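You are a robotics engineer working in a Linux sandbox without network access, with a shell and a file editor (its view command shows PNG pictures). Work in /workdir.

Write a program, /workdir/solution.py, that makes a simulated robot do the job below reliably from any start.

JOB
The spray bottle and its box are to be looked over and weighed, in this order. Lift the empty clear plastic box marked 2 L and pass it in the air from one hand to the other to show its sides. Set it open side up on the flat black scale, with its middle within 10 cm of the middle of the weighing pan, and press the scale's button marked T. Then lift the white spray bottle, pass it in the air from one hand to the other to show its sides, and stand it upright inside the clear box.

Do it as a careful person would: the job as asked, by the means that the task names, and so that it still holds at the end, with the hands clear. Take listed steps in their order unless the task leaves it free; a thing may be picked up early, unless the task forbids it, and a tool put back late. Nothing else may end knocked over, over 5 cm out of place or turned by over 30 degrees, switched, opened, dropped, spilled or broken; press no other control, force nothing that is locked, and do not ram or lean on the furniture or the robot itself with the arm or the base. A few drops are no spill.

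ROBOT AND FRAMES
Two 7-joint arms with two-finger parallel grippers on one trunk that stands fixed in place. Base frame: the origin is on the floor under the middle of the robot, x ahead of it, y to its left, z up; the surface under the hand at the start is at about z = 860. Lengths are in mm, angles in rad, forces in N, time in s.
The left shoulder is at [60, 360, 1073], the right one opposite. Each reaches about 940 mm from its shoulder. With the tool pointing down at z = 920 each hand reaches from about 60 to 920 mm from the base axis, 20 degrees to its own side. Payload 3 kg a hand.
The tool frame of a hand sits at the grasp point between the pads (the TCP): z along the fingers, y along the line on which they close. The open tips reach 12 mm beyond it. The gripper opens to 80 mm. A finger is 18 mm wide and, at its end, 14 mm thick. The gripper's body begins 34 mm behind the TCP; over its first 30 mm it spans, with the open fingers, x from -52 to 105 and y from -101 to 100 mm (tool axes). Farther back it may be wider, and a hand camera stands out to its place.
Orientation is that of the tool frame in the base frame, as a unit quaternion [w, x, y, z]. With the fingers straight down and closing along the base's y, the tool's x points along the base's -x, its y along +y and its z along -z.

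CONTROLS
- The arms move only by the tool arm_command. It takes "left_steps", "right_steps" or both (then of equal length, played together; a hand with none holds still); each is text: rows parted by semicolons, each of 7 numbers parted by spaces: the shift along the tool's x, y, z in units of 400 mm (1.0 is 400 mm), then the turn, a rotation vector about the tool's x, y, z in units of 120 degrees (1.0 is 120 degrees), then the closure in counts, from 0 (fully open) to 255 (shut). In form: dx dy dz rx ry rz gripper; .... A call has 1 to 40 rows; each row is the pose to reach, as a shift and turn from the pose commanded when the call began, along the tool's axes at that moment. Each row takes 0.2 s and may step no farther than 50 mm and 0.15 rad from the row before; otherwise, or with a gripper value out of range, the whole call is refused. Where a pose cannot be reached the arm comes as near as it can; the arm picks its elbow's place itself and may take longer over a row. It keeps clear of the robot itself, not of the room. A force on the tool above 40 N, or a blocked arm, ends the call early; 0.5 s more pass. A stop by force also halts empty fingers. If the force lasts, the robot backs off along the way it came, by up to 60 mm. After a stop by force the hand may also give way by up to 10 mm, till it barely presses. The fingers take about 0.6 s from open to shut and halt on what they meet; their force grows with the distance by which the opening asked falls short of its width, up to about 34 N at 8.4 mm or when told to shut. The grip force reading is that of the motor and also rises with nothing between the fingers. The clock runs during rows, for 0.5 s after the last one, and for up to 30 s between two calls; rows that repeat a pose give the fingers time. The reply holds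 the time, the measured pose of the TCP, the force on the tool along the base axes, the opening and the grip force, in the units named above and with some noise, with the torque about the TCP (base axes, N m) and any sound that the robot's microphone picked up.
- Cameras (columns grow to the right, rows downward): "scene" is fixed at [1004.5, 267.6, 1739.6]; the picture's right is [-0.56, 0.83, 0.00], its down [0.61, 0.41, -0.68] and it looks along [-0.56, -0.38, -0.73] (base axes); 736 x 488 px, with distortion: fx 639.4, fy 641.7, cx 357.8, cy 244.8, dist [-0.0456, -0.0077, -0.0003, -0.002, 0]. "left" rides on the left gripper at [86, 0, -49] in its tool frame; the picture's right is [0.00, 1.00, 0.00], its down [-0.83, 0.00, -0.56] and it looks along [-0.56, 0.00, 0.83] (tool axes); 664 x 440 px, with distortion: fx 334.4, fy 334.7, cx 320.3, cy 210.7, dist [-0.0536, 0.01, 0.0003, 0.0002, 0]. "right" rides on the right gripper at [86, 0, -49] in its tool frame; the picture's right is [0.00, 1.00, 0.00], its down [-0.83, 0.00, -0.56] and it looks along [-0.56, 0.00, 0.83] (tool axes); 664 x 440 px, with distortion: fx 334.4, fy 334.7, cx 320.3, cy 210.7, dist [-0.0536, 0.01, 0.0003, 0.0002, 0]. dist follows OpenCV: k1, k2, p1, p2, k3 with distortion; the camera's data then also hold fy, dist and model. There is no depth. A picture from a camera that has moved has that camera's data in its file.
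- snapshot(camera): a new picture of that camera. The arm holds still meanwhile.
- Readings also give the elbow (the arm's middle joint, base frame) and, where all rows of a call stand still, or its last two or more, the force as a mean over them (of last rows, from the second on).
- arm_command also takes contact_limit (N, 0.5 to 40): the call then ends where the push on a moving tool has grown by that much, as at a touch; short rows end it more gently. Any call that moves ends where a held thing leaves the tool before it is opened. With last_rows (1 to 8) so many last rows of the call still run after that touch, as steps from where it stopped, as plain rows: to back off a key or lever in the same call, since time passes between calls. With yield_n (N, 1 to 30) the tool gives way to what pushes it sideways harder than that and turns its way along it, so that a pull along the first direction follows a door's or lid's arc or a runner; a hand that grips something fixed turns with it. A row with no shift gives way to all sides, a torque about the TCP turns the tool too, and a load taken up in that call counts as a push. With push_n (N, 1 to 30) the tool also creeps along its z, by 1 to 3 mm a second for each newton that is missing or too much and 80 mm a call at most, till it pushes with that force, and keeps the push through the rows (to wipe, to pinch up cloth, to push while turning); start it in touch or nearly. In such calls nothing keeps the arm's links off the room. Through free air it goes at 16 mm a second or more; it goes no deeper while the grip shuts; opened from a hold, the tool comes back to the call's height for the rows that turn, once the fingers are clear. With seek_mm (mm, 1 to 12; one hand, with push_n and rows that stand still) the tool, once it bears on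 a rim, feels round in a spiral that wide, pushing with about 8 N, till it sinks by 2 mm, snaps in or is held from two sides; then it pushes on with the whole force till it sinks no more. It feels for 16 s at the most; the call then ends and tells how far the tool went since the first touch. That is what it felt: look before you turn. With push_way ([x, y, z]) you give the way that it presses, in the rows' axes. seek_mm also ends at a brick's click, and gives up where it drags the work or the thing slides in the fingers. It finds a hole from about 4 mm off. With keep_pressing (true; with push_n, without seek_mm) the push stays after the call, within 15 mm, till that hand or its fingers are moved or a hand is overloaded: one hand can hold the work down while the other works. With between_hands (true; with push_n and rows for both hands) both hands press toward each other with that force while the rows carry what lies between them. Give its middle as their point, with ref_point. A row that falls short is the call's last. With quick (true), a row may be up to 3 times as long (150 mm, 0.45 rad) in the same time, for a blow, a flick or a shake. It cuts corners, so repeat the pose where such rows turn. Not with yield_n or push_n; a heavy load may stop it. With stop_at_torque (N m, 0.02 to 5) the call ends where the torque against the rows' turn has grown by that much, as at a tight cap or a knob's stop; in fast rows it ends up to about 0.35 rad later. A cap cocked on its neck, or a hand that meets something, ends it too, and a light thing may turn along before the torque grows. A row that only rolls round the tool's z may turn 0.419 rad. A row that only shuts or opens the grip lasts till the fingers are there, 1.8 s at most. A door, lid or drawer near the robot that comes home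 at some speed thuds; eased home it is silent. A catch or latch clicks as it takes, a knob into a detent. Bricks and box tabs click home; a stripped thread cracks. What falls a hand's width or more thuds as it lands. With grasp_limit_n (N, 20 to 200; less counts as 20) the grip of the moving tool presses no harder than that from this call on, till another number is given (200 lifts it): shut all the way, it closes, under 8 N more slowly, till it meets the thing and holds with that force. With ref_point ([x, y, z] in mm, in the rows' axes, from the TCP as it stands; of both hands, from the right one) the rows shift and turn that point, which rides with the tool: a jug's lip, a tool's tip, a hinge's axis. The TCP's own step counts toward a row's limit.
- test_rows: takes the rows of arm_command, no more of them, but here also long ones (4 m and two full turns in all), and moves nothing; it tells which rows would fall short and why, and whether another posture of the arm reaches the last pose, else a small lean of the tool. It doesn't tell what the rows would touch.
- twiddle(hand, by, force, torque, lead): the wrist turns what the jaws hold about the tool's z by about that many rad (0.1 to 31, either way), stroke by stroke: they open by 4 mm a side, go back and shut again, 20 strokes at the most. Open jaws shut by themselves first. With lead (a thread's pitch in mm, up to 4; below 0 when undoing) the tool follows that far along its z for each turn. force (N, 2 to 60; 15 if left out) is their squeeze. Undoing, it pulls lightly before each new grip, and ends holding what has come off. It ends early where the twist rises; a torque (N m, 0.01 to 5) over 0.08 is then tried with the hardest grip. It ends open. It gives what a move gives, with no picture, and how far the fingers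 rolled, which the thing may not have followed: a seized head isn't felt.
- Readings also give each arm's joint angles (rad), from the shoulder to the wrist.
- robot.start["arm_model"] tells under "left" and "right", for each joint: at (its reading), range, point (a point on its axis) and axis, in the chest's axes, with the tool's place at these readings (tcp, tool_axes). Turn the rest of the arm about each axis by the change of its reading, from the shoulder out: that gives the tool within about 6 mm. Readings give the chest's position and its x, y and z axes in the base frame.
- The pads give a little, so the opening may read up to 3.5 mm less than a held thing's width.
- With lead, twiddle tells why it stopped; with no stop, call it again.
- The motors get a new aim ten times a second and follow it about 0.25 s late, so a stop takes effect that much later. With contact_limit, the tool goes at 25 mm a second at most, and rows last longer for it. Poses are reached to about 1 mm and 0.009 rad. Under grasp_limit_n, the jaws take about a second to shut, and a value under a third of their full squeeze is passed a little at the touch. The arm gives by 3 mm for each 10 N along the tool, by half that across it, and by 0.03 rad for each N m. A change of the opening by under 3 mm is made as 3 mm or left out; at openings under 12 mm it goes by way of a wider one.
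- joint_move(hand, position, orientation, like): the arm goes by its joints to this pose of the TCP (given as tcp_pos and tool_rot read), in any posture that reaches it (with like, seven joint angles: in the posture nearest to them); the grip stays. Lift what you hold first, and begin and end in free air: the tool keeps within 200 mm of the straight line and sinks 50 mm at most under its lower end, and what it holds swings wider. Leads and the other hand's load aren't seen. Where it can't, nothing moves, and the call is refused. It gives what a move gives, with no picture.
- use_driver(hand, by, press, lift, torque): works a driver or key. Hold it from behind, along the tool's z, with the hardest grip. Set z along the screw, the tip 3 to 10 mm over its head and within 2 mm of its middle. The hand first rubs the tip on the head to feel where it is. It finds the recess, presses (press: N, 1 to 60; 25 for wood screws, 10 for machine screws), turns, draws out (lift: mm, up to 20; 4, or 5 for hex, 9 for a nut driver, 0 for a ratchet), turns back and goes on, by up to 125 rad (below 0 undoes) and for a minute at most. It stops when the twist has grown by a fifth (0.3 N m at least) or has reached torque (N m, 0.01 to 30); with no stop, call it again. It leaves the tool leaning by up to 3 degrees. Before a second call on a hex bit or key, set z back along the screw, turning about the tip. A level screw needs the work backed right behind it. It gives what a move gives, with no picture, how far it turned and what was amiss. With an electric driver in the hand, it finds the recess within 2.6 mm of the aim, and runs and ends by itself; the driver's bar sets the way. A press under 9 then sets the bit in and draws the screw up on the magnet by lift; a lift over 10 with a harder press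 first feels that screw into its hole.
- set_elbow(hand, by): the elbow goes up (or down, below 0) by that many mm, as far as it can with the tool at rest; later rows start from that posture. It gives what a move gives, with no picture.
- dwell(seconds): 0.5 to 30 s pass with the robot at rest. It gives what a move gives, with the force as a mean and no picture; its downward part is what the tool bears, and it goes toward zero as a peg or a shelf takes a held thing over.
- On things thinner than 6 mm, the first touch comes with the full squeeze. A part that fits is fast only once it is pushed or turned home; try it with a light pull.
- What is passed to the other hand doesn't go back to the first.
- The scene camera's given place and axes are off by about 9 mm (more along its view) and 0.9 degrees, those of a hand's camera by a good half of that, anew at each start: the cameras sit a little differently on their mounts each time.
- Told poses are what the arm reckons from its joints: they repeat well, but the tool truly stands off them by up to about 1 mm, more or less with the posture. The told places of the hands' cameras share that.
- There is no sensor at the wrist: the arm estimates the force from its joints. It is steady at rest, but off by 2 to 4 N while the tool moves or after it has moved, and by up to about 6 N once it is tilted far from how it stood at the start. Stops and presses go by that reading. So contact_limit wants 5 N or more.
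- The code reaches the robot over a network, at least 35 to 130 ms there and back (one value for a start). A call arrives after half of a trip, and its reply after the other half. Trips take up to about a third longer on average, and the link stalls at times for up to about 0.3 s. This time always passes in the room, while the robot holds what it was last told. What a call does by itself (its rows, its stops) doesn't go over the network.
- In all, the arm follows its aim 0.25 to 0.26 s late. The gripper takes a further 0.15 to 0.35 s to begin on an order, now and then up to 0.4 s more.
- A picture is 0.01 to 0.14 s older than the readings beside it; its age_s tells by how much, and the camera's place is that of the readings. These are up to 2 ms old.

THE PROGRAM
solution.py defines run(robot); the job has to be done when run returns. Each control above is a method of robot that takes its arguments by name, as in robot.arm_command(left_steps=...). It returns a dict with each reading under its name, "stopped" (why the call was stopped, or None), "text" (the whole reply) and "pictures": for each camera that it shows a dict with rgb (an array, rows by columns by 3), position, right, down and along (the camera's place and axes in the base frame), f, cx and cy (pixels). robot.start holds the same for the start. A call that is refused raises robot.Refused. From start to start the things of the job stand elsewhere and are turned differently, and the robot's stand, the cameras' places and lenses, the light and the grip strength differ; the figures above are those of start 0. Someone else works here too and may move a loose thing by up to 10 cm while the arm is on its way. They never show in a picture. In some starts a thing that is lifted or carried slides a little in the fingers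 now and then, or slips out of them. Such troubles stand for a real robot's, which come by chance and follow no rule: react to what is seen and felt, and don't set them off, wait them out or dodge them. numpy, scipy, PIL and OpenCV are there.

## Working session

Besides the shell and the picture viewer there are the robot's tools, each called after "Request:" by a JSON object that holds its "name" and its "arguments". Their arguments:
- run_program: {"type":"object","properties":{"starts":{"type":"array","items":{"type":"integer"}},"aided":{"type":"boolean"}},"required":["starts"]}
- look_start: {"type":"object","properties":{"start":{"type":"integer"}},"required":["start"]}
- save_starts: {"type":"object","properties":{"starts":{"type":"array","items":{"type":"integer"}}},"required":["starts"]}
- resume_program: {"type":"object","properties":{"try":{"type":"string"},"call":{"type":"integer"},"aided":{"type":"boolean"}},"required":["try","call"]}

Start 0 reads:
t: 0.0
left_tcp_pos: [516.8, 142.9, 1229.9]
left_tool_rot: [0.0, 0.0, 1.0, 0.0]
left_contact_force: [0.0, 0.0, 0.0]
left_wrist_torque: [0.0, 0.0, 0.0]
left_opening: 80.0
left_grip_force: 0.0
left_joint angles: [0.318, -0.175, 0.113, 1.857, 0.019, 1.457, 0.428]
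left_elbow: [81.9, 343.0, 1397.9]
right_tcp_pos: [462.0, -285.8, 1238.3]
right_tool_rot: [0.0, 0.0, 1.0, 0.0]
right_contact_force: [0.0, 0.0, 0.0]
right_wrist_torque: [0.0, 0.0, 0.0]
right_opening: 80.0
right_grip_force: 0.0
right_joint angles: [0.08, -0.468, 0.079, 2.114, 0.035, 1.494, 0.148]
right_elbow: [-10.0, -359.2, 1392.0]
chest position: [0.1, 0.0, 1073.2]
chest axes: [[1.0, -0.0002, 0.0], [0.0002, 1.0, 0.0], [0.0, 0.0, 1.0]]
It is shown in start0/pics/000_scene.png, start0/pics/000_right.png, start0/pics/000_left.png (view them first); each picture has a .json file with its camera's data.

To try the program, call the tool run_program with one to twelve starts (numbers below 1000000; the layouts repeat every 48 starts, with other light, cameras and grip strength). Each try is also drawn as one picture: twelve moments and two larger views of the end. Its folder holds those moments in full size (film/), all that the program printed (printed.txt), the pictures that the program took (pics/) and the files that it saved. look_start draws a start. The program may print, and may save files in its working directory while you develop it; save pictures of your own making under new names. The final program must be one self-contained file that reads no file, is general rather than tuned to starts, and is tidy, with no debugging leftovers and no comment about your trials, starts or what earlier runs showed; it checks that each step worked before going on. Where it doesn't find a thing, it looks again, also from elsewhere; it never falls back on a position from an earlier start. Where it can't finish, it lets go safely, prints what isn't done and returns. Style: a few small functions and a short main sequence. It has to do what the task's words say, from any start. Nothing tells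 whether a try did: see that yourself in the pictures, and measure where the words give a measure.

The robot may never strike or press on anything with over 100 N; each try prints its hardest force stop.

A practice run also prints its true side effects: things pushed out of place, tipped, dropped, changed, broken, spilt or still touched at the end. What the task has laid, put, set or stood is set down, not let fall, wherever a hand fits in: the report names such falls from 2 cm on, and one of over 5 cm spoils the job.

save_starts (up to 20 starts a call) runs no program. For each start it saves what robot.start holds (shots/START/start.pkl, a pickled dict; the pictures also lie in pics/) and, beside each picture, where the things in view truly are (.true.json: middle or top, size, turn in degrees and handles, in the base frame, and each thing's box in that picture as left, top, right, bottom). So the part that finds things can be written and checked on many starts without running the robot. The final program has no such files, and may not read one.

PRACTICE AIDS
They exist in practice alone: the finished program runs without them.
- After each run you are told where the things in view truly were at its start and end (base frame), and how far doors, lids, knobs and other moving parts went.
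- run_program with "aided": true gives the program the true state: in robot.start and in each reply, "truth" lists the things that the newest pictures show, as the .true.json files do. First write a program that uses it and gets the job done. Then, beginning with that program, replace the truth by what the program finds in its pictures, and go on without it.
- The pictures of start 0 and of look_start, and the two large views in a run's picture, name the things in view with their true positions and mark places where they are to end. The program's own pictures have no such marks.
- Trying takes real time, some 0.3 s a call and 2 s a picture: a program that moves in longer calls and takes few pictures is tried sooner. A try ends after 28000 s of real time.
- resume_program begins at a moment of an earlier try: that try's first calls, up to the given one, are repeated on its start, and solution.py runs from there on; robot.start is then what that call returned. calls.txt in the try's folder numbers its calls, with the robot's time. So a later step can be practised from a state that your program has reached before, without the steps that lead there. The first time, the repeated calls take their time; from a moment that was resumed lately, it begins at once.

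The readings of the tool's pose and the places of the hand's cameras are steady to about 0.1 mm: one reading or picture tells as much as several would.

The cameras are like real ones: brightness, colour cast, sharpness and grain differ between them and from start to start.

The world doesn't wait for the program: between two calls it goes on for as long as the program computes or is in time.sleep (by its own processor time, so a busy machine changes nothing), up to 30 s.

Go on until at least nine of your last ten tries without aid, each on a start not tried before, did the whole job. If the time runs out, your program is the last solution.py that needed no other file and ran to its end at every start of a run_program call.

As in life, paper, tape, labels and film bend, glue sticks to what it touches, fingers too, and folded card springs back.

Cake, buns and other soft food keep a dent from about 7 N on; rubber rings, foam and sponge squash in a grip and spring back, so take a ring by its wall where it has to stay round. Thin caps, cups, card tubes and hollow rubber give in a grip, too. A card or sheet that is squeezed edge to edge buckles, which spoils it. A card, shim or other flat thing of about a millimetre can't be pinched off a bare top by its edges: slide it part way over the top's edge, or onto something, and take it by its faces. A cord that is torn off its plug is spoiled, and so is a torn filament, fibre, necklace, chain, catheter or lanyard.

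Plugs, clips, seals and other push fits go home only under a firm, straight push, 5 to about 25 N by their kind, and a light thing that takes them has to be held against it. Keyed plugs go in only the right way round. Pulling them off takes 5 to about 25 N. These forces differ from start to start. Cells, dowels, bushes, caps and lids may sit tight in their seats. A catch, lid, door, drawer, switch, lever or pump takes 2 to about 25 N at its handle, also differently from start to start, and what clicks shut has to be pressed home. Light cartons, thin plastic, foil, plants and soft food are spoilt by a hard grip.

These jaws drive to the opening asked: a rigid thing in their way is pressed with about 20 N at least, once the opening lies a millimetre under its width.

```bash
cd /workdir; ls -laR . | head -50; cat start0/pics/*.json; nproc; free -g; python3 -c "import numpy, scipy, cv2, PIL; print(numpy.__version__, scipy.__version__, cv2.__version__, PIL.__version__)"; python3 --version
```

```text
.:
total 16
drwxr-xr-x  4 agent agent 4096 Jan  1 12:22 .
drwxr-xr-x 22 root  root  4096 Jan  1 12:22 ..
drwxr-xr-x  2 agent agent 4096 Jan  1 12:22 pics
drwxr-xr-x  3 agent agent 4096 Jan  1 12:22 start0

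./pics:
total 8
drwxr-xr-x 2 agent agent 4096 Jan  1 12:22 .
drwxr-xr-x 4 agent agent 4096 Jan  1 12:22 ..

./start0:
total 12
drwxr-xr-x 3 agent agent 4096 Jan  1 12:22 .
drwxr-xr-x 4 agent agent 4096 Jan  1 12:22 ..
drwxr-xr-x 2 agent agent 4096 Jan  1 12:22 pics

./start0/pics:
total 1376
drwxr-xr-x 2 agent agent   4096 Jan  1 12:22 .
drwxr-xr-x 3 agent agent   4096 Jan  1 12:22 ..
-rw-r--r-- 1 agent agent    268 Jan  1  1970 000_left.json
-rw-r--r-- 1 agent agent 436693 Jan  1  1970 000_left.png
-rw-r--r-- 1 agent agent    269 Jan  1  1970 000_right.json
-rw-r--r-- 1 agent agent 366451 Jan  1  1970 000_right.png
-rw-r--r-- 1 agent agent    277 Jan  1  1970 000_scene.json
-rw-r--r-- 1 agent agent 580161 Jan  1  1970 000_scene.png
{"position": [430.6, 142.5, 1278.3], "right": [0.0003, 1.0, -0.0003], "down": [0.8269, -0.0, 0.5623], "along": [0.5623, -0.0005, -0.8269], "f": 334.4, "cx": 320.3, "cy": 210.7, "fy": 334.7, "dist": [-0.0536, 0.01, 0.0003, 0.0002, 0], "model": "radial", "age_s": 0.104}{"position": [376.2, -286.7, 1286.4], "right": [0.0006, 1.0, -0.0], "down": [0.8259, -0.0005, 0.5637], "along": [0.5637, -0.0004, -0.8259], "f": 334.4, "cx": 320.3, "cy": 210.7, "fy": 334.7, "dist": [-0.0536, 0.01, 0.0003, 0.0002, 0], "model": "radial", "age_s": 0.114}{"position": [1004.5, 267.6, 1739.6], "right": [-0.5616, 0.8274, 0.0], "down": [0.6057, 0.4112, -0.6812], "along": [-0.5636, -0.3826, -0.7321], "f": 639.4, "cx": 357.8, "cy": 244.8, "fy": 641.7, "dist": [-0.0456, -0.0077, -0.0003, -0.002, 0], "model": "radial", "age_s": 0.094}2
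               total        used        free      shared  buff/cache   available
Mem:               3           0           3           0           0           3
Swap:              0           0           0
2.3.5 1.16.1 4.12.0 12.3.0
Python 3.13.15
```

View /workdir/start0/pics/000_scene.png

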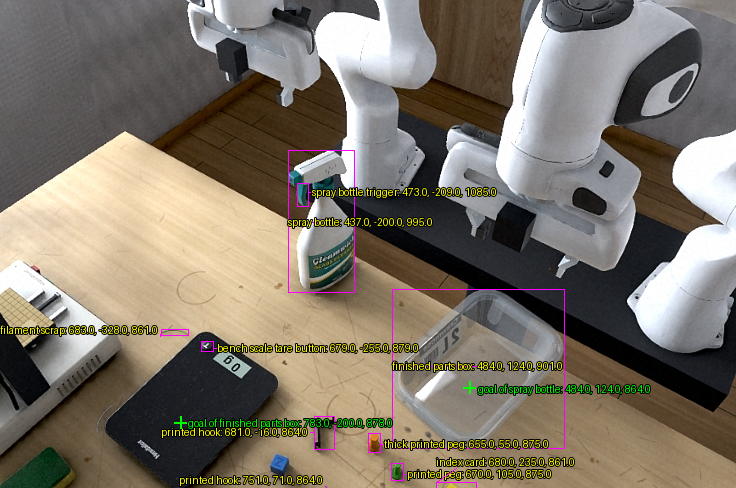

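View /workdir/start0/pics/000_right.png

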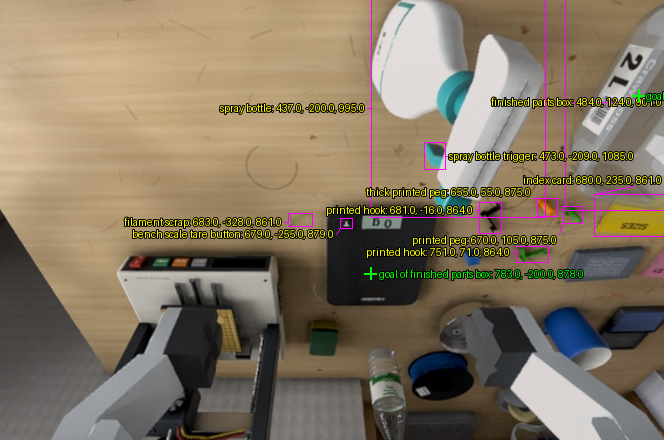

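View /workdir/start0/pics/000_left.png

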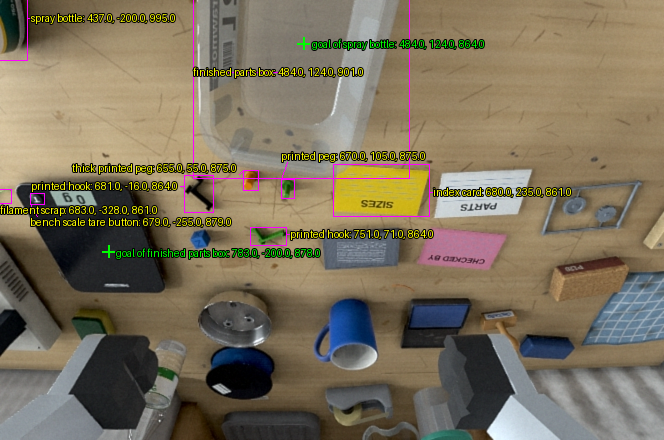

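Request:
{"name": "save_starts", "arguments": {"starts": [0,1,2,3,4,5,6,7,8,9,10,11,12,13,14,15,16,17,18,19]}}

```text
shots/0: start.pkl, pics/000_scene.true.json, pics/000_right.true.json, pics/000_left.true.json
shots/1: start.pkl, pics/000_scene.true.json, pics/000_right.true.json, pics/000_left.true.json
shots/2: start.pkl, pics/000_scene.true.json, pics/000_right.true.json, pics/000_left.true.json
shots/3: start.pkl, pics/000_scene.true.json, pics/000_right.true.json, pics/000_left.true.json
shots/4: start.pkl, pics/000_scene.true.json, pics/000_right.true.json, pics/000_left.true.json
shots/5: start.pkl, pics/000_scene.true.json, pics/000_right.true.json, pics/000_left.true.json
shots/6: start.pkl, pics/000_scene.true.json, pics/000_right.true.json, pics/000_left.true.json
shots/7: start.pkl, pics/000_scene.true.json, pics/000_right.true.json, pics/000_left.true.json
shots/8: start.pkl, pics/000_scene.true.json, pics/000_right.true.json, pics/000_left.true.json
shots/9: start.pkl, pics/000_scene.true.json, pics/000_right.true.json, pics/000_left.true.json
shots/10: start.pkl, pics/000_scene.true.json, pics/000_right.true.json, pics/000_left.true.json
shots/11: start.pkl, pics/000_scene.true.json, pics/000_right.true.json, pics/000_left.true.json
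shots/12: start.pkl, pics/000_scene.true.json, pics/000_right.true.json, pics/000_left.true.json
shots/13: start.pkl, pics/000_scene.true.json, pics/000_right.true.json, pics/000_left.true.json
shots/14: start.pkl, pics/000_scene.true.json, pics/000_right.true.json, pics/000_left.true.json
shots/15: start.pkl, pics/000_scene.true.json, pics/000_right.true.json, pics/000_left.true.json
shots/16: start.pkl, pics/000_scene.true.json, pics/000_right.true.json, pics/000_left.true.json
shots/17: start.pkl, pics/000_scene.true.json, pics/000_right.true.json, pics/000_left.true.json
shots/18: start.pkl, pics/000_scene.true.json, pics/000_right.true.json, pics/000_left.true.json
shots/19: start.pkl, pics/000_scene.true.json, pics/000_right.true.json, pics/000_left.true.json
```

Request:
{"name": "save_starts", "arguments": {"starts": [20,21,22,23,24,25,26,27,28,29,30,31,32,33,34,35,36,37,38,39]}}

```text
shots/20: start.pkl, pics/000_scene.true.json, pics/000_right.true.json, pics/000_left.true.json
shots/21: start.pkl, pics/000_scene.true.json, pics/000_right.true.json, pics/000_left.true.json
shots/22: start.pkl, pics/000_scene.true.json, pics/000_right.true.json, pics/000_left.true.json
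shots/23: start.pkl, pics/000_scene.true.json, pics/000_right.true.json, pics/000_left.true.json
shots/24: start.pkl, pics/000_scene.true.json, pics/000_right.true.json, pics/000_left.true.json
shots/25: start.pkl, pics/000_scene.true.json, pics/000_right.true.json, pics/000_left.true.json
shots/26: start.pkl, pics/000_scene.true.json, pics/000_right.true.json, pics/000_left.true.json
shots/27: start.pkl, pics/000_scene.true.json, pics/000_right.true.json, pics/000_left.true.json
shots/28: start.pkl, pics/000_scene.true.json, pics/000_right.true.json, pics/000_left.true.json
shots/29: start.pkl, pics/000_scene.true.json, pics/000_right.true.json, pics/000_left.true.json
shots/30: start.pkl, pics/000_scene.true.json, pics/000_right.true.json, pics/000_left.true.json
shots/31: start.pkl, pics/000_scene.true.json, pics/000_right.true.json, pics/000_left.true.json
shots/32: start.pkl, pics/000_scene.true.json, pics/000_right.true.json, pics/000_left.true.json
shots/33: start.pkl, pics/000_scene.true.json, pics/000_right.true.json, pics/000_left.true.json
shots/34: start.pkl, pics/000_scene.true.json, pics/000_right.true.json, pics/000_left.true.json
shots/35: start.pkl, pics/000_scene.true.json, pics/000_right.true.json, pics/000_left.true.json
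shots/36: start.pkl, pics/000_scene.true.json, pics/000_right.true.json, pics/000_left.true.json
shots/37: start.pkl, pics/000_scene.true.json, pics/000_right.true.json, pics/000_left.true.json
shots/38: start.pkl, pics/000_scene.true.json, pics/000_right.true.json, pics/000_left.true.json
shots/39: start.pkl, pics/000_scene.true.json, pics/000_right.true.json, pics/000_left.true.json
```

```bash
cd /workdir; ls -R shots/0; cat shots/0/pics/000_scene.true.json; echo; cat shots/0/pics/000_right.true.json; python3 -c "
import pickle
d=pickle.load(open('shots/0/start.pkl','rb'))
for k,v in d.items():
    if k!='pictures': print(k, repr(v))
for k,v in d['pictures'].items():
    print(k,{a:(b if a!='rgb' else b.shape) for a,b in v.items()})
"
```

```text
shots/0:
pics
start.pkl

shots/0/pics:
000_left.json
000_left.png
000_left.true.json
000_right.json
000_right.png
000_right.true.json
000_scene.json
000_scene.png
000_scene.true.json
{"time_s": 0.0, "things": [{"name": "finished parts box", "centre": [484.0, 124.0, 901.0], "size": [251.0, 171.0, 82.0], "yaw": -10.0, "tilt": 0, "foot_top_z": [860.0, 942.0], "box": [392, 289, 564, 448]}, {"name": "bench scale pan", "top": [783.0, -200.0, 878.0], "size": [146.0, 140.0], "yaw": -90.0}, {"name": "bench scale tare button", "centre": [679.0, -255.0, 879.0], "handles": [[679.0, -255.0, 881.0]], "moves": "slides", "axis": [0.0, 0.0, -1.0], "now": -0.0, "shut_open": [0.0, 2.0], "box": [201, 341, 213, 351]}, {"name": "spray bottle", "centre": [437.0, -200.0, 995.0], "size": [111.0, 58.0, 270.0], "yaw": 166.0, "tilt": 0, "foot_top_z": [860.0, 1130.0], "box": [288, 150, 354, 292]}, {"name": "tray", "top": [484.0, 124.0, 864.0], "size": [179.0, 99.0], "yaw": -10.0}, {"name": "spray bottle trigger", "centre": [473.0, -209.0, 1085.0], "handles":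 [[480.0, -210.0, 1080.0]], "moves": "turns", "axis": [0.24, 0.97, 0.0], "pivot": [469.0, -208.0, 1108.0], "now": -0.0, "shut_open": [0.0, 20.0], "box": [297, 183, 308, 206]}, {"name": "thick printed peg", "centre": [655.0, 55.0, 875.0], "size": [18.0, 18.0, 30.0], "yaw": -90.0, "tilt": 0, "foot_top_z": [860.0, 890.0], "box": [368, 433, 380, 452]}, {"name": "printed peg", "centre": [670.0, 105.0, 875.0], "size": [18.0, 18.0, 30.0], "yaw": -90.0, "tilt": 0, "foot_top_z": [860.0, 890.0], "box": [391, 463, 403, 480]}, {"name": "index card", "centre": [680.0, 235.0, 861.0], "size": [127.0, 76.0, 2.0], "yaw": -94.0, "tilt": 0, "foot_top_z": [860.0, 862.0], "box": [436, 482, 476, 502]}, {"name": "printed hook", "centre": [681.0, -16.0, 864.0], "size": [46.0, 31.0, 9.0], "yaw": -140.0, "tilt": 0, "foot_top_z": [860.0, 869.0], "box": [314, 416, 334, 449]}, {"name": "filament scrap", "centre": [683.0, -328.0, 861.0], "size": [48.0, 10.0, 2.0], "yaw": -60.0, "tilt": 0, "foot_top_z": [860.0, 862.0], "box": [161, 329, 188, 335]}, {"name": "printed hook", "centre": [751.0, 71.0, 864.0], "size": [46.0, 31.0, 9.0], "yaw": -65.0, "tilt": 0, "foot_top_z": [860.0, 869.0], "box": [329, 490, 336, 502]}]}
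{"time_s": 0.0, "things": [{"name": "finished parts box", "centre": [484.0, 124.0, 901.0], "size": [251.0, 171.0, 82.0], "yaw": -10.0, "tilt": 0, "foot_top_z": [860.0, 942.0], "box": [565, -2, 673, 210]}, {"name": "bench scale pan", "top": [783.0, -200.0, 878.0], "size": [146.0, 140.0], "yaw": -90.0}, {"name": "bench scale tare button", "centre": [679.0, -255.0, 879.0], "handles": [[679.0, -255.0, 881.0]], "moves": "slides", "axis": [0.0, 0.0, -1.0], "now": -0.0, "shut_open": [0.0, 2.0], "box": [340, 218, 352, 228]}, {"name": "spray bottle", "centre": [437.0, -200.0, 995.0], "size": [111.0, 58.0, 270.0], "yaw": 166.0, "tilt": 0, "foot_top_z": [860.0, 1130.0], "box": [371, -3, 545, 217]}, {"name": "tray", "top": [484.0, 124.0, 864.0], "size": [179.0, 99.0], "yaw": -10.0}, {"name": "spray bottle trigger", "centre": [473.0, -209.0, 1085.0], "handles": [[480.0, -210.0, 1080.0]], "moves": "turns", "axis": [0.24, 0.97, 0.0], "pivot": [469.0, -208.0, 1108.0], "now": -0.0, "shut_open": [0.0, 20.0], "box": [424, 142, 445, 169]}, {"name": "thick printed peg", "centre": [655.0, 55.0, 875.0], "size": [18.0, 18.0, 30.0], "yaw": -90.0, "tilt": 0, "foot_top_z": [860.0, 890.0], "box": [537, 198, 557, 216]}, {"name": "printed peg", "centre": [670.0, 105.0, 875.0], "size": [18.0, 18.0, 30.0], "yaw": -90.0, "tilt": 0, "foot_top_z": [860.0, 890.0], "box": [563, 206, 582, 223]}, {"name": "index card", "centre": [680.0, 235.0, 861.0], "size": [127.0, 76.0, 2.0], "yaw": -94.0, "tilt": 0, "foot_top_z": [860.0, 862.0], "box": [594, 194, 673, 236]}, {"name": "printed hook", "centre": [681.0, -16.0, 864.0], "size": [46.0, 31.0, 9.0], "yaw": -140.0, "tilt": 0, "foot_top_z": [860.0, 869.0], "box": [479, 202, 501, 233]}, {"name": "filament scrap", "centre": [683.0, -328.0, 861.0], "size": [48.0, 10.0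, 2.0], "yaw": -60.0, "tilt": 0, "foot_top_z": [860.0, 862.0], "box": [288, 213, 312, 226]}, {"name": "printed hook", "centre": [751.0, 71.0, 864.0], "size": [46.0, 31.0, 9.0], "yaw": -65.0, "tilt": 0, "foot_top_z": [860.0, 869.0], "box": [516, 246, 548, 262]}]}stopped None
text 't: 0.0\nleft_tcp_pos: [516.8, 142.9, 1229.9]\nleft_tool_rot: [0.0, 0.0, 1.0, 0.0]\nleft_contact_force: [0.0, 0.0, 0.0]\nleft_wrist_torque: [0.0, 0.0, 0.0]\nleft_opening: 80.0\nleft_grip_force: 0.0\nleft_joint angles: [0.318, -0.175, 0.113, 1.857, 0.019, 1.457, 0.428]\nleft_elbow: [81.9, 343.0, 1397.9]\nright_tcp_pos: [462.0, -285.8, 1238.3]\nright_tool_rot: [0.0, 0.0, 1.0, 0.0]\nright_contact_force: [0.0, 0.0, 0.0]\nright_wrist_torque: [0.0, 0.0, 0.0]\nright_opening: 80.0\nright_grip_force: 0.0\nright_joint angles: [0.08, -0.468, 0.079, 2.114, 0.035, 1.494, 0.148]\nright_elbow: [-10.0, -359.2, 1392.0]\nchest position: [0.1, 0.0, 1073.2]\nchest axes: [[1.0, -0.0002, 0.0], [0.0002, 1.0, 0.0], [0.0, 0.0, 1.0]]'
t 0.0
left_tcp_pos [516.8, 142.9, 1229.9]
left_tool_rot [0.0, 0.0, 1.0, 0.0]
left_contact_force [0.0, 0.0, 0.0]
left_wrist_torque [0.0, 0.0, 0.0]
left_opening 80.0
left_grip_force 0.0
left_joint angles [0.318, -0.175, 0.113, 1.857, 0.019, 1.457, 0.428]
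left_elbow [81.9, 343.0, 1397.9]
right_tcp_pos [462.0, -285.8, 1238.3]
right_tool_rot [0.0, 0.0, 1.0, 0.0]
right_contact_force [0.0, 0.0, 0.0]
right_wrist_torque [0.0, 0.0, 0.0]
right_opening 80.0
right_grip_force 0.0
right_joint angles [0.08, -0.468, 0.079, 2.114, 0.035, 1.494, 0.148]
right_elbow [-10.0, -359.2, 1392.0]
chest position [0.1, 0.0, 1073.2]
chest axes [[1.0, -0.0002, 0.0], [0.0002, 1.0, 0.0], [0.0, 0.0, 1.0]]
arm_model {'left': {'at': [0.31817, -0.17401, 0.11345, 1.85738, 0.02007, 1.4577, 0.42778], 'range': [[-2.86234, 2.86234], [-1.72788, 1.72788], [-2.86234, 2.86234], [0.10472, 3.03687], [-2.86234, 2.86234], [-0.57596, 3.12414], [-3.64774, 2.07694]], 'point': [[60.0, 360.0, 0.0], [60.0, 360.0, 0.0], [8.1, 377.1, 311.2], [81.8, 343.0, 325.4], [436.8, 179.4, 363.8], [436.8, 179.4, 363.8], [516.8, 142.9, 256.8]], 'axis': [[0.0, 0.0, -1.0], [0.3129, 0.9498, 0.0], [0.1644, -0.0541, -0.9849], [0.4167, 0.9088, 0.0196], [-0.9041, 0.4121, 0.1134], [0.4147, 0.9099, -0.0003], [0.0007, 0.0, 1.0]], 'slides': [False, False, False, False, False, False, False], 'tcp': [516.7, 142.9, 156.8], 'tool_axes': [[-1.0, -0.0001, 0.0007], [-0.0001, 1.0, 0.0], [-0.0007, 0.0, -1.0]]}, 'right': {'at': [0.08081, -0.46827, 0.07854, 2.11359, 0.03543, 1.49435, 0.14835], 'range': [[-2.86234, 2.86234], [-1.72788, 1.72788], [-2.86234, 2.86234], [0.10472, 3.03687], [-2.86234, 2.86234], [-0.57596, 3.12414], [-3.64774, 2.07694]], 'point': [[60.0, -360.0, 0.0], [60.0, -360.0, 0.0], [-82.2, -371.5, 282.0], [-9.5, -359.1, 319.1], [374.9, -298.8, 372.2], [374.9, -298.8, 372.2], [462.0, -285.8, 265.3]], 'axis': [[0.0, 0.0, 1.0], [-0.0808, 0.9967, 0.0], [-0.4499, -0.0365, 0.8924], [-0.1502, 0.988, -0.0354], [0.9862, 0.1473, -0.0757], [-0.1477, 0.989, 0.0], [0.0007, 0.0001, -1.0]], 'slides': [False,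 False, False, False, False, False, False], 'tcp': [462.1, -285.8, 165.3], 'tool_axes': [[-1.0, 0.0001, -0.0007], [0.0001, 1.0, 0.0001], [0.0007, 0.0001, -1.0]]}}
scene {'position': array([1004.5,  267.6, 1739.6]), 'right': array([-0.5616,  0.8274,  0.    ]), 'down': array([ 0.6057,  0.4112, -0.6812]), 'along': array([-0.5636, -0.3826, -0.7321]), 'f': 639.4, 'cx': 357.8, 'cy': 244.8, 'fy': 641.7, 'dist': array([-0.0456, -0.0077, -0.0003, -0.002 ,  0.    ]), 'model': 'radial', 'age_s': 0.094, 'rgb': (488, 736, 3)}
right {'position': array([ 376.2, -286.7, 1286.4]), 'right': array([ 6.e-04,  1.e+00, -0.e+00]), 'down': array([ 8.259e-01, -5.000e-04,  5.637e-01]), 'along': array([ 5.637e-01, -4.000e-04, -8.259e-01]), 'f': 334.4, 'cx': 320.3, 'cy': 210.7, 'fy': 334.7, 'dist': array([-0.0536,  0.01  ,  0.0003,  0.0002,  0.    ]), 'model': 'radial', 'age_s': 0.114, 'rgb': (440, 664, 3)}
left {'position': array([ 430.6,  142.5, 1278.3]), 'right': array([ 3.e-04,  1.e+00, -3.e-04]), 'down': array([ 0.8269, -0.    ,  0.5623]), 'along': array([ 5.623e-01, -5.000e-04, -8.269e-01]), 'f': 334.4, 'cx': 320.3, 'cy': 210.7, 'fy': 334.7, 'dist': array([-0.0536,  0.01  ,  0.0003,  0.0002,  0.    ]), 'model': 'radial', 'age_s': 0.104, 'rgb': (440, 664, 3)}
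```

Request:
{"name": "save_starts", "arguments": {"starts": [40,41,42,43,44,45,46,47]}}

```text
shots/40: start.pkl, pics/000_scene.true.json, pics/000_right.true.json, pics/000_left.true.json
shots/41: start.pkl, pics/000_scene.true.json, pics/000_right.true.json, pics/000_left.true.json
shots/42: start.pkl, pics/000_scene.true.json, pics/000_right.true.json, pics/000_left.true.json
shots/43: start.pkl, pics/000_scene.true.json, pics/000_right.true.json, pics/000_left.true.json
shots/44: start.pkl, pics/000_scene.true.json, pics/000_right.true.json, pics/000_left.true.json
shots/45: start.pkl, pics/000_scene.true.json, pics/000_right.true.json, pics/000_left.true.json
start 46: the simulator could not run this start; take another
shots/47: start.pkl, pics/000_scene.true.json, pics/000_right.true.json, pics/000_left.true.json
```

```bash
cd /workdir; mkdir -p dev out; cat > dev/common.py <<'E'
import pickle, json, numpy as np, cv2, os
def load(s):
    d=pickle.load(open(f'/workdir/shots/{s}/start.pkl','rb'))
    T={}
    for c in ('scene','left','right'):
        for t in json.load(open(f'/workdir/shots/{s}/pics/000_{c}.true.json'))['things']:
            T.setdefault(t['name'],t)
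    return d,T
def sheet(ims,cols,scale=1.0):
    ims=[cv2.resize(i,None,fx=scale,fy=scale,interpolation=cv2.INTER_AREA if scale<1 else cv2.INTER_CUBIC) for i in ims]
    h=max(i.shape[0] for i in ims); w=max(i.shape[1] for i in ims)
    rows=(len(ims)+cols-1)//cols
    S=np.zeros((rows*h,cols*w,3),np.uint8)
    for k,i in enumerate(ims):
        if i.ndim==2: i=np.dstack([i]*3)
        S[k//cols*h:k//cols*h+i.shape[0],k%cols*w:k%cols*w+i.shape[1]]=i
    return S
def save(n,rgb): cv2.imwrite(n,np.ascontiguousarray(rgb[...,::-1]))
E
python3 -c "
import sys; sys.path.insert(0,'dev')
from common import *
for s in range(48):
    d,T=load(s)
    b=T.get('finished parts box');p=T.get('bench scale pan');t=T.get('bench scale tare button');o=T.get('spray bottle')
    f=lambda x,k:(x[k],x.get('yaw'),x.get('size')) if x else None
    print(s,'box',f(b,'centre'),'pan',f(p,'top'),'T',t and t['centre'],'bot',f(o,'centre'))
for s in range(0,48,3):
    d,T=load(s)
    print(s,d['left_tcp_pos'],d['right_tcp_pos'],d['pictures']['scene']['position'],d['pictures']['scene']['along'],d['pictures']['scene']['f'],d['pictures']['left']['f'],d['pictures']['left']['rgb'].shape,d['chest position'])
"
```

```text
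0 box ([484.0, 124.0, 901.0], -10.0, [251.0, 171.0, 82.0]) pan ([783.0, -200.0, 878.0], -90.0, [146.0, 140.0]) T [679.0, -255.0, 879.0] bot ([437.0, -200.0, 995.0], 166.0, [111.0, 58.0, 270.0])
1 box ([492.0, 172.0, 901.0], 65.0, [251.0, 171.0, 82.0]) pan ([783.0, -100.0, 878.0], -90.0, [146.0, 140.0]) T [679.0, -155.0, 879.0] bot ([559.0, -164.0, 995.0], -78.0, [111.0, 58.0, 270.0])
2 box ([521.0, 216.0, 901.0], 85.0, [251.0, 171.0, 82.0]) pan ([783.0, -150.0, 878.0], -90.0, [146.0, 140.0]) T [679.0, -205.0, 879.0] bot ([492.0, -66.0, 995.0], -33.0, [111.0, 58.0, 270.0])
3 box ([450.0, 278.0, 901.0], -80.0, [251.0, 171.0, 82.0]) pan ([733.0, -150.0, 878.0], -90.0, [146.0, 140.0]) T [629.0, -205.0, 879.0] bot ([410.0, -257.0, 995.0], -180.0, [111.0, 58.0, 270.0])
4 box ([538.0, 1.0, 901.0], -99.0, [251.0, 171.0, 82.0]) pan ([833.0, -150.0, 878.0], -90.0, [146.0, 140.0]) T [729.0, -205.0, 879.0] bot ([535.0, -225.0, 995.0], 56.0, [111.0, 58.0, 270.0])
5 box ([475.0, 127.0, 901.0], -63.0, [251.0, 171.0, 82.0]) pan ([783.0, -150.0, 878.0], -90.0, [146.0, 140.0]) T [679.0, -205.0, 879.0] bot ([529.0, -299.0, 995.0], -92.0, [111.0, 58.0, 270.0])
6 box ([453.0, -48.0, 901.0], 91.0, [251.0, 171.0, 82.0]) pan ([733.0, -150.0, 878.0], -90.0, [146.0, 140.0]) T [629.0, -205.0, 879.0] bot ([378.0, -325.0, 995.0], 180.0, [111.0, 58.0, 270.0])
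7 box ([442.0, 250.0, 901.0], -13.0, [251.0, 171.0, 82.0]) pan ([733.0, -150.0, 878.0], -90.0, [146.0, 140.0]) T [629.0, -205.0, 879.0] bot ([564.0, -312.0, 995.0], -82.0, [111.0, 58.0, 270.0])
8 box ([473.0, 191.0, 901.0], 173.0, [251.0, 171.0, 82.0]) pan ([783.0, -100.0, 878.0], -90.0, [146.0, 140.0]) T [679.0, -155.0, 879.0] bot ([567.0, 8.0, 995.0], 2.0, [111.0, 58.0, 270.0])
9 box ([545.0, 81.0, 901.0], 71.0, [251.0, 171.0, 82.0]) pan ([833.0, -150.0, 878.0], -90.0, [146.0, 140.0]) T [729.0, -205.0, 879.0] bot ([459.0, -155.0, 995.0], -70.0, [111.0, 58.0, 270.0])
10 box ([430.0, 308.0, 901.0], 56.0, [251.0, 171.0, 82.0]) pan ([733.0, -150.0, 878.0], -90.0, [146.0, 140.0]) T [629.0, -205.0, 879.0] bot ([419.0, -247.0, 995.0], -2.0, [111.0, 58.0, 270.0])
11 box ([508.0, 112.0, 901.0], -89.0, [251.0, 171.0, 82.0]) pan ([833.0, -150.0, 878.0], -90.0, [146.0, 140.0]) T [729.0, -205.0, 879.0] bot ([524.0, -309.0, 995.0], 41.0, [111.0, 58.0, 270.0])
12 box ([554.0, 184.0, 901.0], -112.0, [251.0, 171.0, 82.0]) pan ([833.0, -150.0, 878.0], -90.0, [146.0, 140.0]) T [729.0, -205.0, 879.0] bot ([573.0, -151.0, 995.0], 130.0, [111.0, 58.0, 270.0])
13 box ([500.0, 298.0, 901.0], 110.0, [251.0, 171.0, 82.0]) pan ([783.0, -150.0, 878.0], -90.0, [146.0, 140.0]) T [679.0, -205.0, 879.0] bot ([508.0, -255.0, 995.0], -113.0, [111.0, 58.0, 270.0])
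14 box ([444.0, 173.0, 901.0], -97.0, [251.0, 171.0, 82.0]) pan ([733.0, -150.0, 878.0], -90.0, [146.0, 140.0]) T [629.0, -205.0, 879.0] bot ([378.0, -207.0, 995.0], 87.0, [111.0, 58.0, 270.0])
15 box ([543.0, 239.0, 901.0], -64.0, [251.0, 171.0, 82.0]) pan ([833.0, -200.0, 878.0], -90.0, [146.0, 140.0]) T [729.0, -255.0, 879.0] bot ([614.0, -272.0, 995.0], 88.0, [111.0, 58.0, 270.0])
16 box ([447.0, 257.0, 901.0], 171.0, [251.0, 171.0, 82.0]) pan ([733.0, -150.0, 878.0], -90.0, [146.0, 140.0]) T [629.0, -205.0, 879.0] bot ([547.0, -109.0, 995.0], 85.0, [111.0, 58.0, 270.0])
17 box ([564.0, 198.0, 901.0], -102.0, [251.0, 171.0, 82.0]) pan ([833.0, -150.0, 878.0], -90.0, [146.0, 140.0]) T [729.0, -205.0, 879.0] bot ([525.0, -318.0, 995.0], -39.0, [111.0, 58.0, 270.0])
18 box ([516.0, 159.0, 901.0], 94.0, [251.0, 171.0, 82.0]) pan ([833.0, -150.0, 878.0], -90.0, [146.0, 140.0]) T [729.0, -205.0, 879.0] bot ([472.0, -277.0, 995.0], 144.0, [111.0, 58.0, 270.0])
19 box ([442.0, 111.0, 901.0], 62.0, [251.0, 171.0, 82.0]) pan ([733.0, -150.0, 878.0], -90.0, [146.0, 140.0]) T [629.0, -205.0, 879.0] bot ([371.0, -162.0, 995.0], -27.0, [111.0, 58.0, 270.0])
20 box ([486.0, 148.0, 901.0], -163.0, [251.0, 171.0, 82.0]) pan ([783.0, -200.0, 878.0], -90.0, [146.0, 140.0]) T [679.0, -255.0, 879.0] bot ([523.0, -235.0, 995.0], 160.0, [111.0, 58.0, 270.0])
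21 box ([464.0, 47.0, 901.0], -82.0, [251.0, 171.0, 82.0]) pan ([783.0, -150.0, 878.0], -90.0, [146.0, 140.0]) T [679.0, -205.0, 879.0] bot ([582.0, -264.0, 995.0], -125.0, [111.0, 58.0, 270.0])
22 box ([507.0, 375.0, 901.0], 85.0, [251.0, 171.0, 82.0]) pan ([783.0, -100.0, 878.0], -90.0, [146.0, 140.0]) T [679.0, -155.0, 879.0] bot ([575.0, -156.0, 995.0], -48.0, [111.0, 58.0, 270.0])
23 box ([471.0, 106.0, 901.0], 164.0, [251.0, 171.0, 82.0]) pan ([783.0, -200.0, 878.0], -90.0, [146.0, 140.0]) T [679.0, -255.0, 879.0] bot ([588.0, -348.0, 995.0], 95.0, [111.0, 58.0, 270.0])
24 box ([432.0, 231.0, 901.0], -171.0, [251.0, 171.0, 82.0]) pan ([733.0, -150.0, 878.0], -90.0, [146.0, 140.0]) T [629.0, -205.0, 879.0] bot ([441.0, -152.0, 995.0], -55.0, [111.0, 58.0, 270.0])
25 box ([551.0, 286.0, 901.0], 115.0, [251.0, 171.0, 82.0]) pan ([833.0, -150.0, 878.0], -90.0, [146.0, 140.0]) T [729.0, -205.0, 879.0] bot ([611.0, -76.0, 995.0], -79.0, [111.0, 58.0, 270.0])
26 box ([432.0, 409.0, 901.0], -69.0, [251.0, 171.0, 82.0]) pan ([733.0, -100.0, 878.0], -90.0, [146.0, 140.0]) T [629.0, -155.0, 879.0] bot ([512.0, -29.0, 995.0], -113.0, [111.0, 58.0, 270.0])
27 box ([454.0, 239.0, 901.0], -92.0, [251.0, 171.0, 82.0]) pan ([783.0, -200.0, 878.0], -90.0, [146.0, 140.0]) T [679.0, -255.0, 879.0] bot ([521.0, -275.0, 995.0], -159.0, [111.0, 58.0, 270.0])
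28 box ([582.0, 277.0, 901.0], 85.0, [251.0, 171.0, 82.0]) pan ([833.0, -150.0, 878.0], -90.0, [146.0, 140.0]) T [729.0, -205.0, 879.0] bot ([495.0, -245.0, 995.0], -109.0, [111.0, 58.0, 270.0])
29 box ([557.0, 76.0, 901.0], -75.0, [251.0, 171.0, 82.0]) pan ([833.0, -200.0, 878.0], -90.0, [146.0, 140.0]) T [729.0, -255.0, 879.0] bot ([648.0, -291.0, 995.0], -82.0, [111.0, 58.0, 270.0])
30 box ([480.0, 172.0, 901.0], -170.0, [251.0, 171.0, 82.0]) pan ([783.0, -200.0, 878.0], -90.0, [146.0, 140.0]) T [679.0, -255.0, 879.0] bot ([516.0, -271.0, 995.0], 141.0, [111.0, 58.0, 270.0])
31 box ([451.0, 137.0, 901.0], 85.0, [251.0, 171.0, 82.0]) pan ([783.0, -100.0, 878.0], -90.0, [146.0, 140.0]) T [679.0, -155.0, 879.0] bot ([455.0, -130.0, 995.0], 16.0, [111.0, 58.0, 270.0])
32 box ([498.0, 348.0, 901.0], 114.0, [251.0, 171.0, 82.0]) pan ([783.0, -150.0, 878.0], -90.0, [146.0, 140.0]) T [679.0, -205.0, 879.0] bot ([445.0, -266.0, 995.0], -17.0, [111.0, 58.0, 270.0])
33 box ([399.0, 329.0, 901.0], 102.0, [251.0, 171.0, 82.0]) pan ([733.0, -150.0, 878.0], -90.0, [146.0, 140.0]) T [629.0, -205.0, 879.0] bot ([517.0, -198.0, 995.0], 171.0, [111.0, 58.0, 270.0])
34 box ([472.0, 138.0, 901.0], -63.0, [251.0, 171.0, 82.0]) pan ([783.0, -150.0, 878.0], -90.0, [146.0, 140.0]) T [679.0, -205.0, 879.0] bot ([425.0, -212.0, 995.0], -82.0, [111.0, 58.0, 270.0])
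35 box ([569.0, 344.0, 901.0], 88.0, [251.0, 171.0, 82.0]) pan ([833.0, -100.0, 878.0], -90.0, [146.0, 140.0]) T [729.0, -155.0, 879.0] bot ([603.0, -73.0, 995.0], 160.0, [111.0, 58.0, 270.0])
36 box ([500.0, 170.0, 901.0], -98.0, [251.0, 171.0, 82.0]) pan ([833.0, -200.0, 878.0], -90.0, [146.0, 140.0]) T [729.0, -255.0, 879.0] bot ([464.0, -159.0, 995.0], -112.0, [111.0, 58.0, 270.0])
37 box ([494.0, 48.0, 901.0], 99.0, [251.0, 171.0, 82.0]) pan ([783.0, -200.0, 878.0], -90.0, [146.0, 140.0]) T [679.0, -255.0, 879.0] bot ([433.0, -239.0, 995.0], -71.0, [111.0, 58.0, 270.0])
38 box ([533.0, 133.0, 901.0], 92.0, [251.0, 171.0, 82.0]) pan ([783.0, -150.0, 878.0], -90.0, [146.0, 140.0]) T [679.0, -205.0, 879.0] bot ([438.0, -109.0, 995.0], -61.0, [111.0, 58.0, 270.0])
39 box ([538.0, 108.0, 901.0], 6.0, [251.0, 171.0, 82.0]) pan ([833.0, -150.0, 878.0], -90.0, [146.0, 140.0]) T [729.0, -205.0, 879.0] bot ([595.0, -169.0, 995.0], 144.0, [111.0, 58.0, 270.0])
40 box ([425.0, 220.0, 901.0], -85.0, [251.0, 171.0, 82.0]) pan ([733.0, -100.0, 878.0], -90.0, [146.0, 140.0]) T [629.0, -155.0, 879.0] bot ([470.0, -170.0, 995.0], 88.0, [111.0, 58.0, 270.0])
41 box ([510.0, 115.0, 901.0], -80.0, [251.0, 171.0, 82.0]) pan ([783.0, -150.0, 878.0], -90.0, [146.0, 140.0]) T [679.0, -205.0, 879.0] bot ([574.0, -307.0, 995.0], 121.0, [111.0, 58.0, 270.0])
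42 box ([537.0, 294.0, 901.0], 156.0, [251.0, 171.0, 82.0]) pan ([833.0, -200.0, 878.0], -90.0, [146.0, 140.0]) T [729.0, -255.0, 879.0] bot ([588.0, 80.0, 995.0], -133.0, [111.0, 58.0, 270.0])
43 box ([447.0, 189.0, 901.0], -86.0, [251.0, 171.0, 82.0]) pan ([733.0, -200.0, 878.0], -90.0, [146.0, 140.0]) T [629.0, -255.0, 879.0] bot ([421.0, -129.0, 995.0], -128.0, [111.0, 58.0, 270.0])
44 box ([506.0, 124.0, 901.0], 76.0, [251.0, 171.0, 82.0]) pan ([783.0, -150.0, 878.0], -90.0, [146.0, 140.0]) T [679.0, -205.0, 879.0] bot ([547.0, -181.0, 995.0], 120.0, [111.0, 58.0, 270.0])
45 box ([425.0, 103.0, 901.0], 103.0, [251.0, 171.0, 82.0]) pan ([733.0, -100.0, 878.0], -90.0, [146.0, 140.0]) T [629.0, -155.0, 879.0] bot ([444.0, -282.0, 995.0], 156.0, [111.0, 58.0, 270.0])Traceback (most recent call last):
  File "<string>", line 5, in <module>
    d,T=load(s)
        ~~~~^^^
  File "/workdir/dev/common.py", line 3, in load
    d=pickle.load(open(f'/workdir/shots/{s}/start.pkl','rb'))
                  ~~~~^^^^^^^^^^^^^^^^^^^^^^^^^^^^^^^^^^^^^^
FileNotFoundError: [Errno 2] No such file or directory: '/workdir/shots/46/start.pkl'
```

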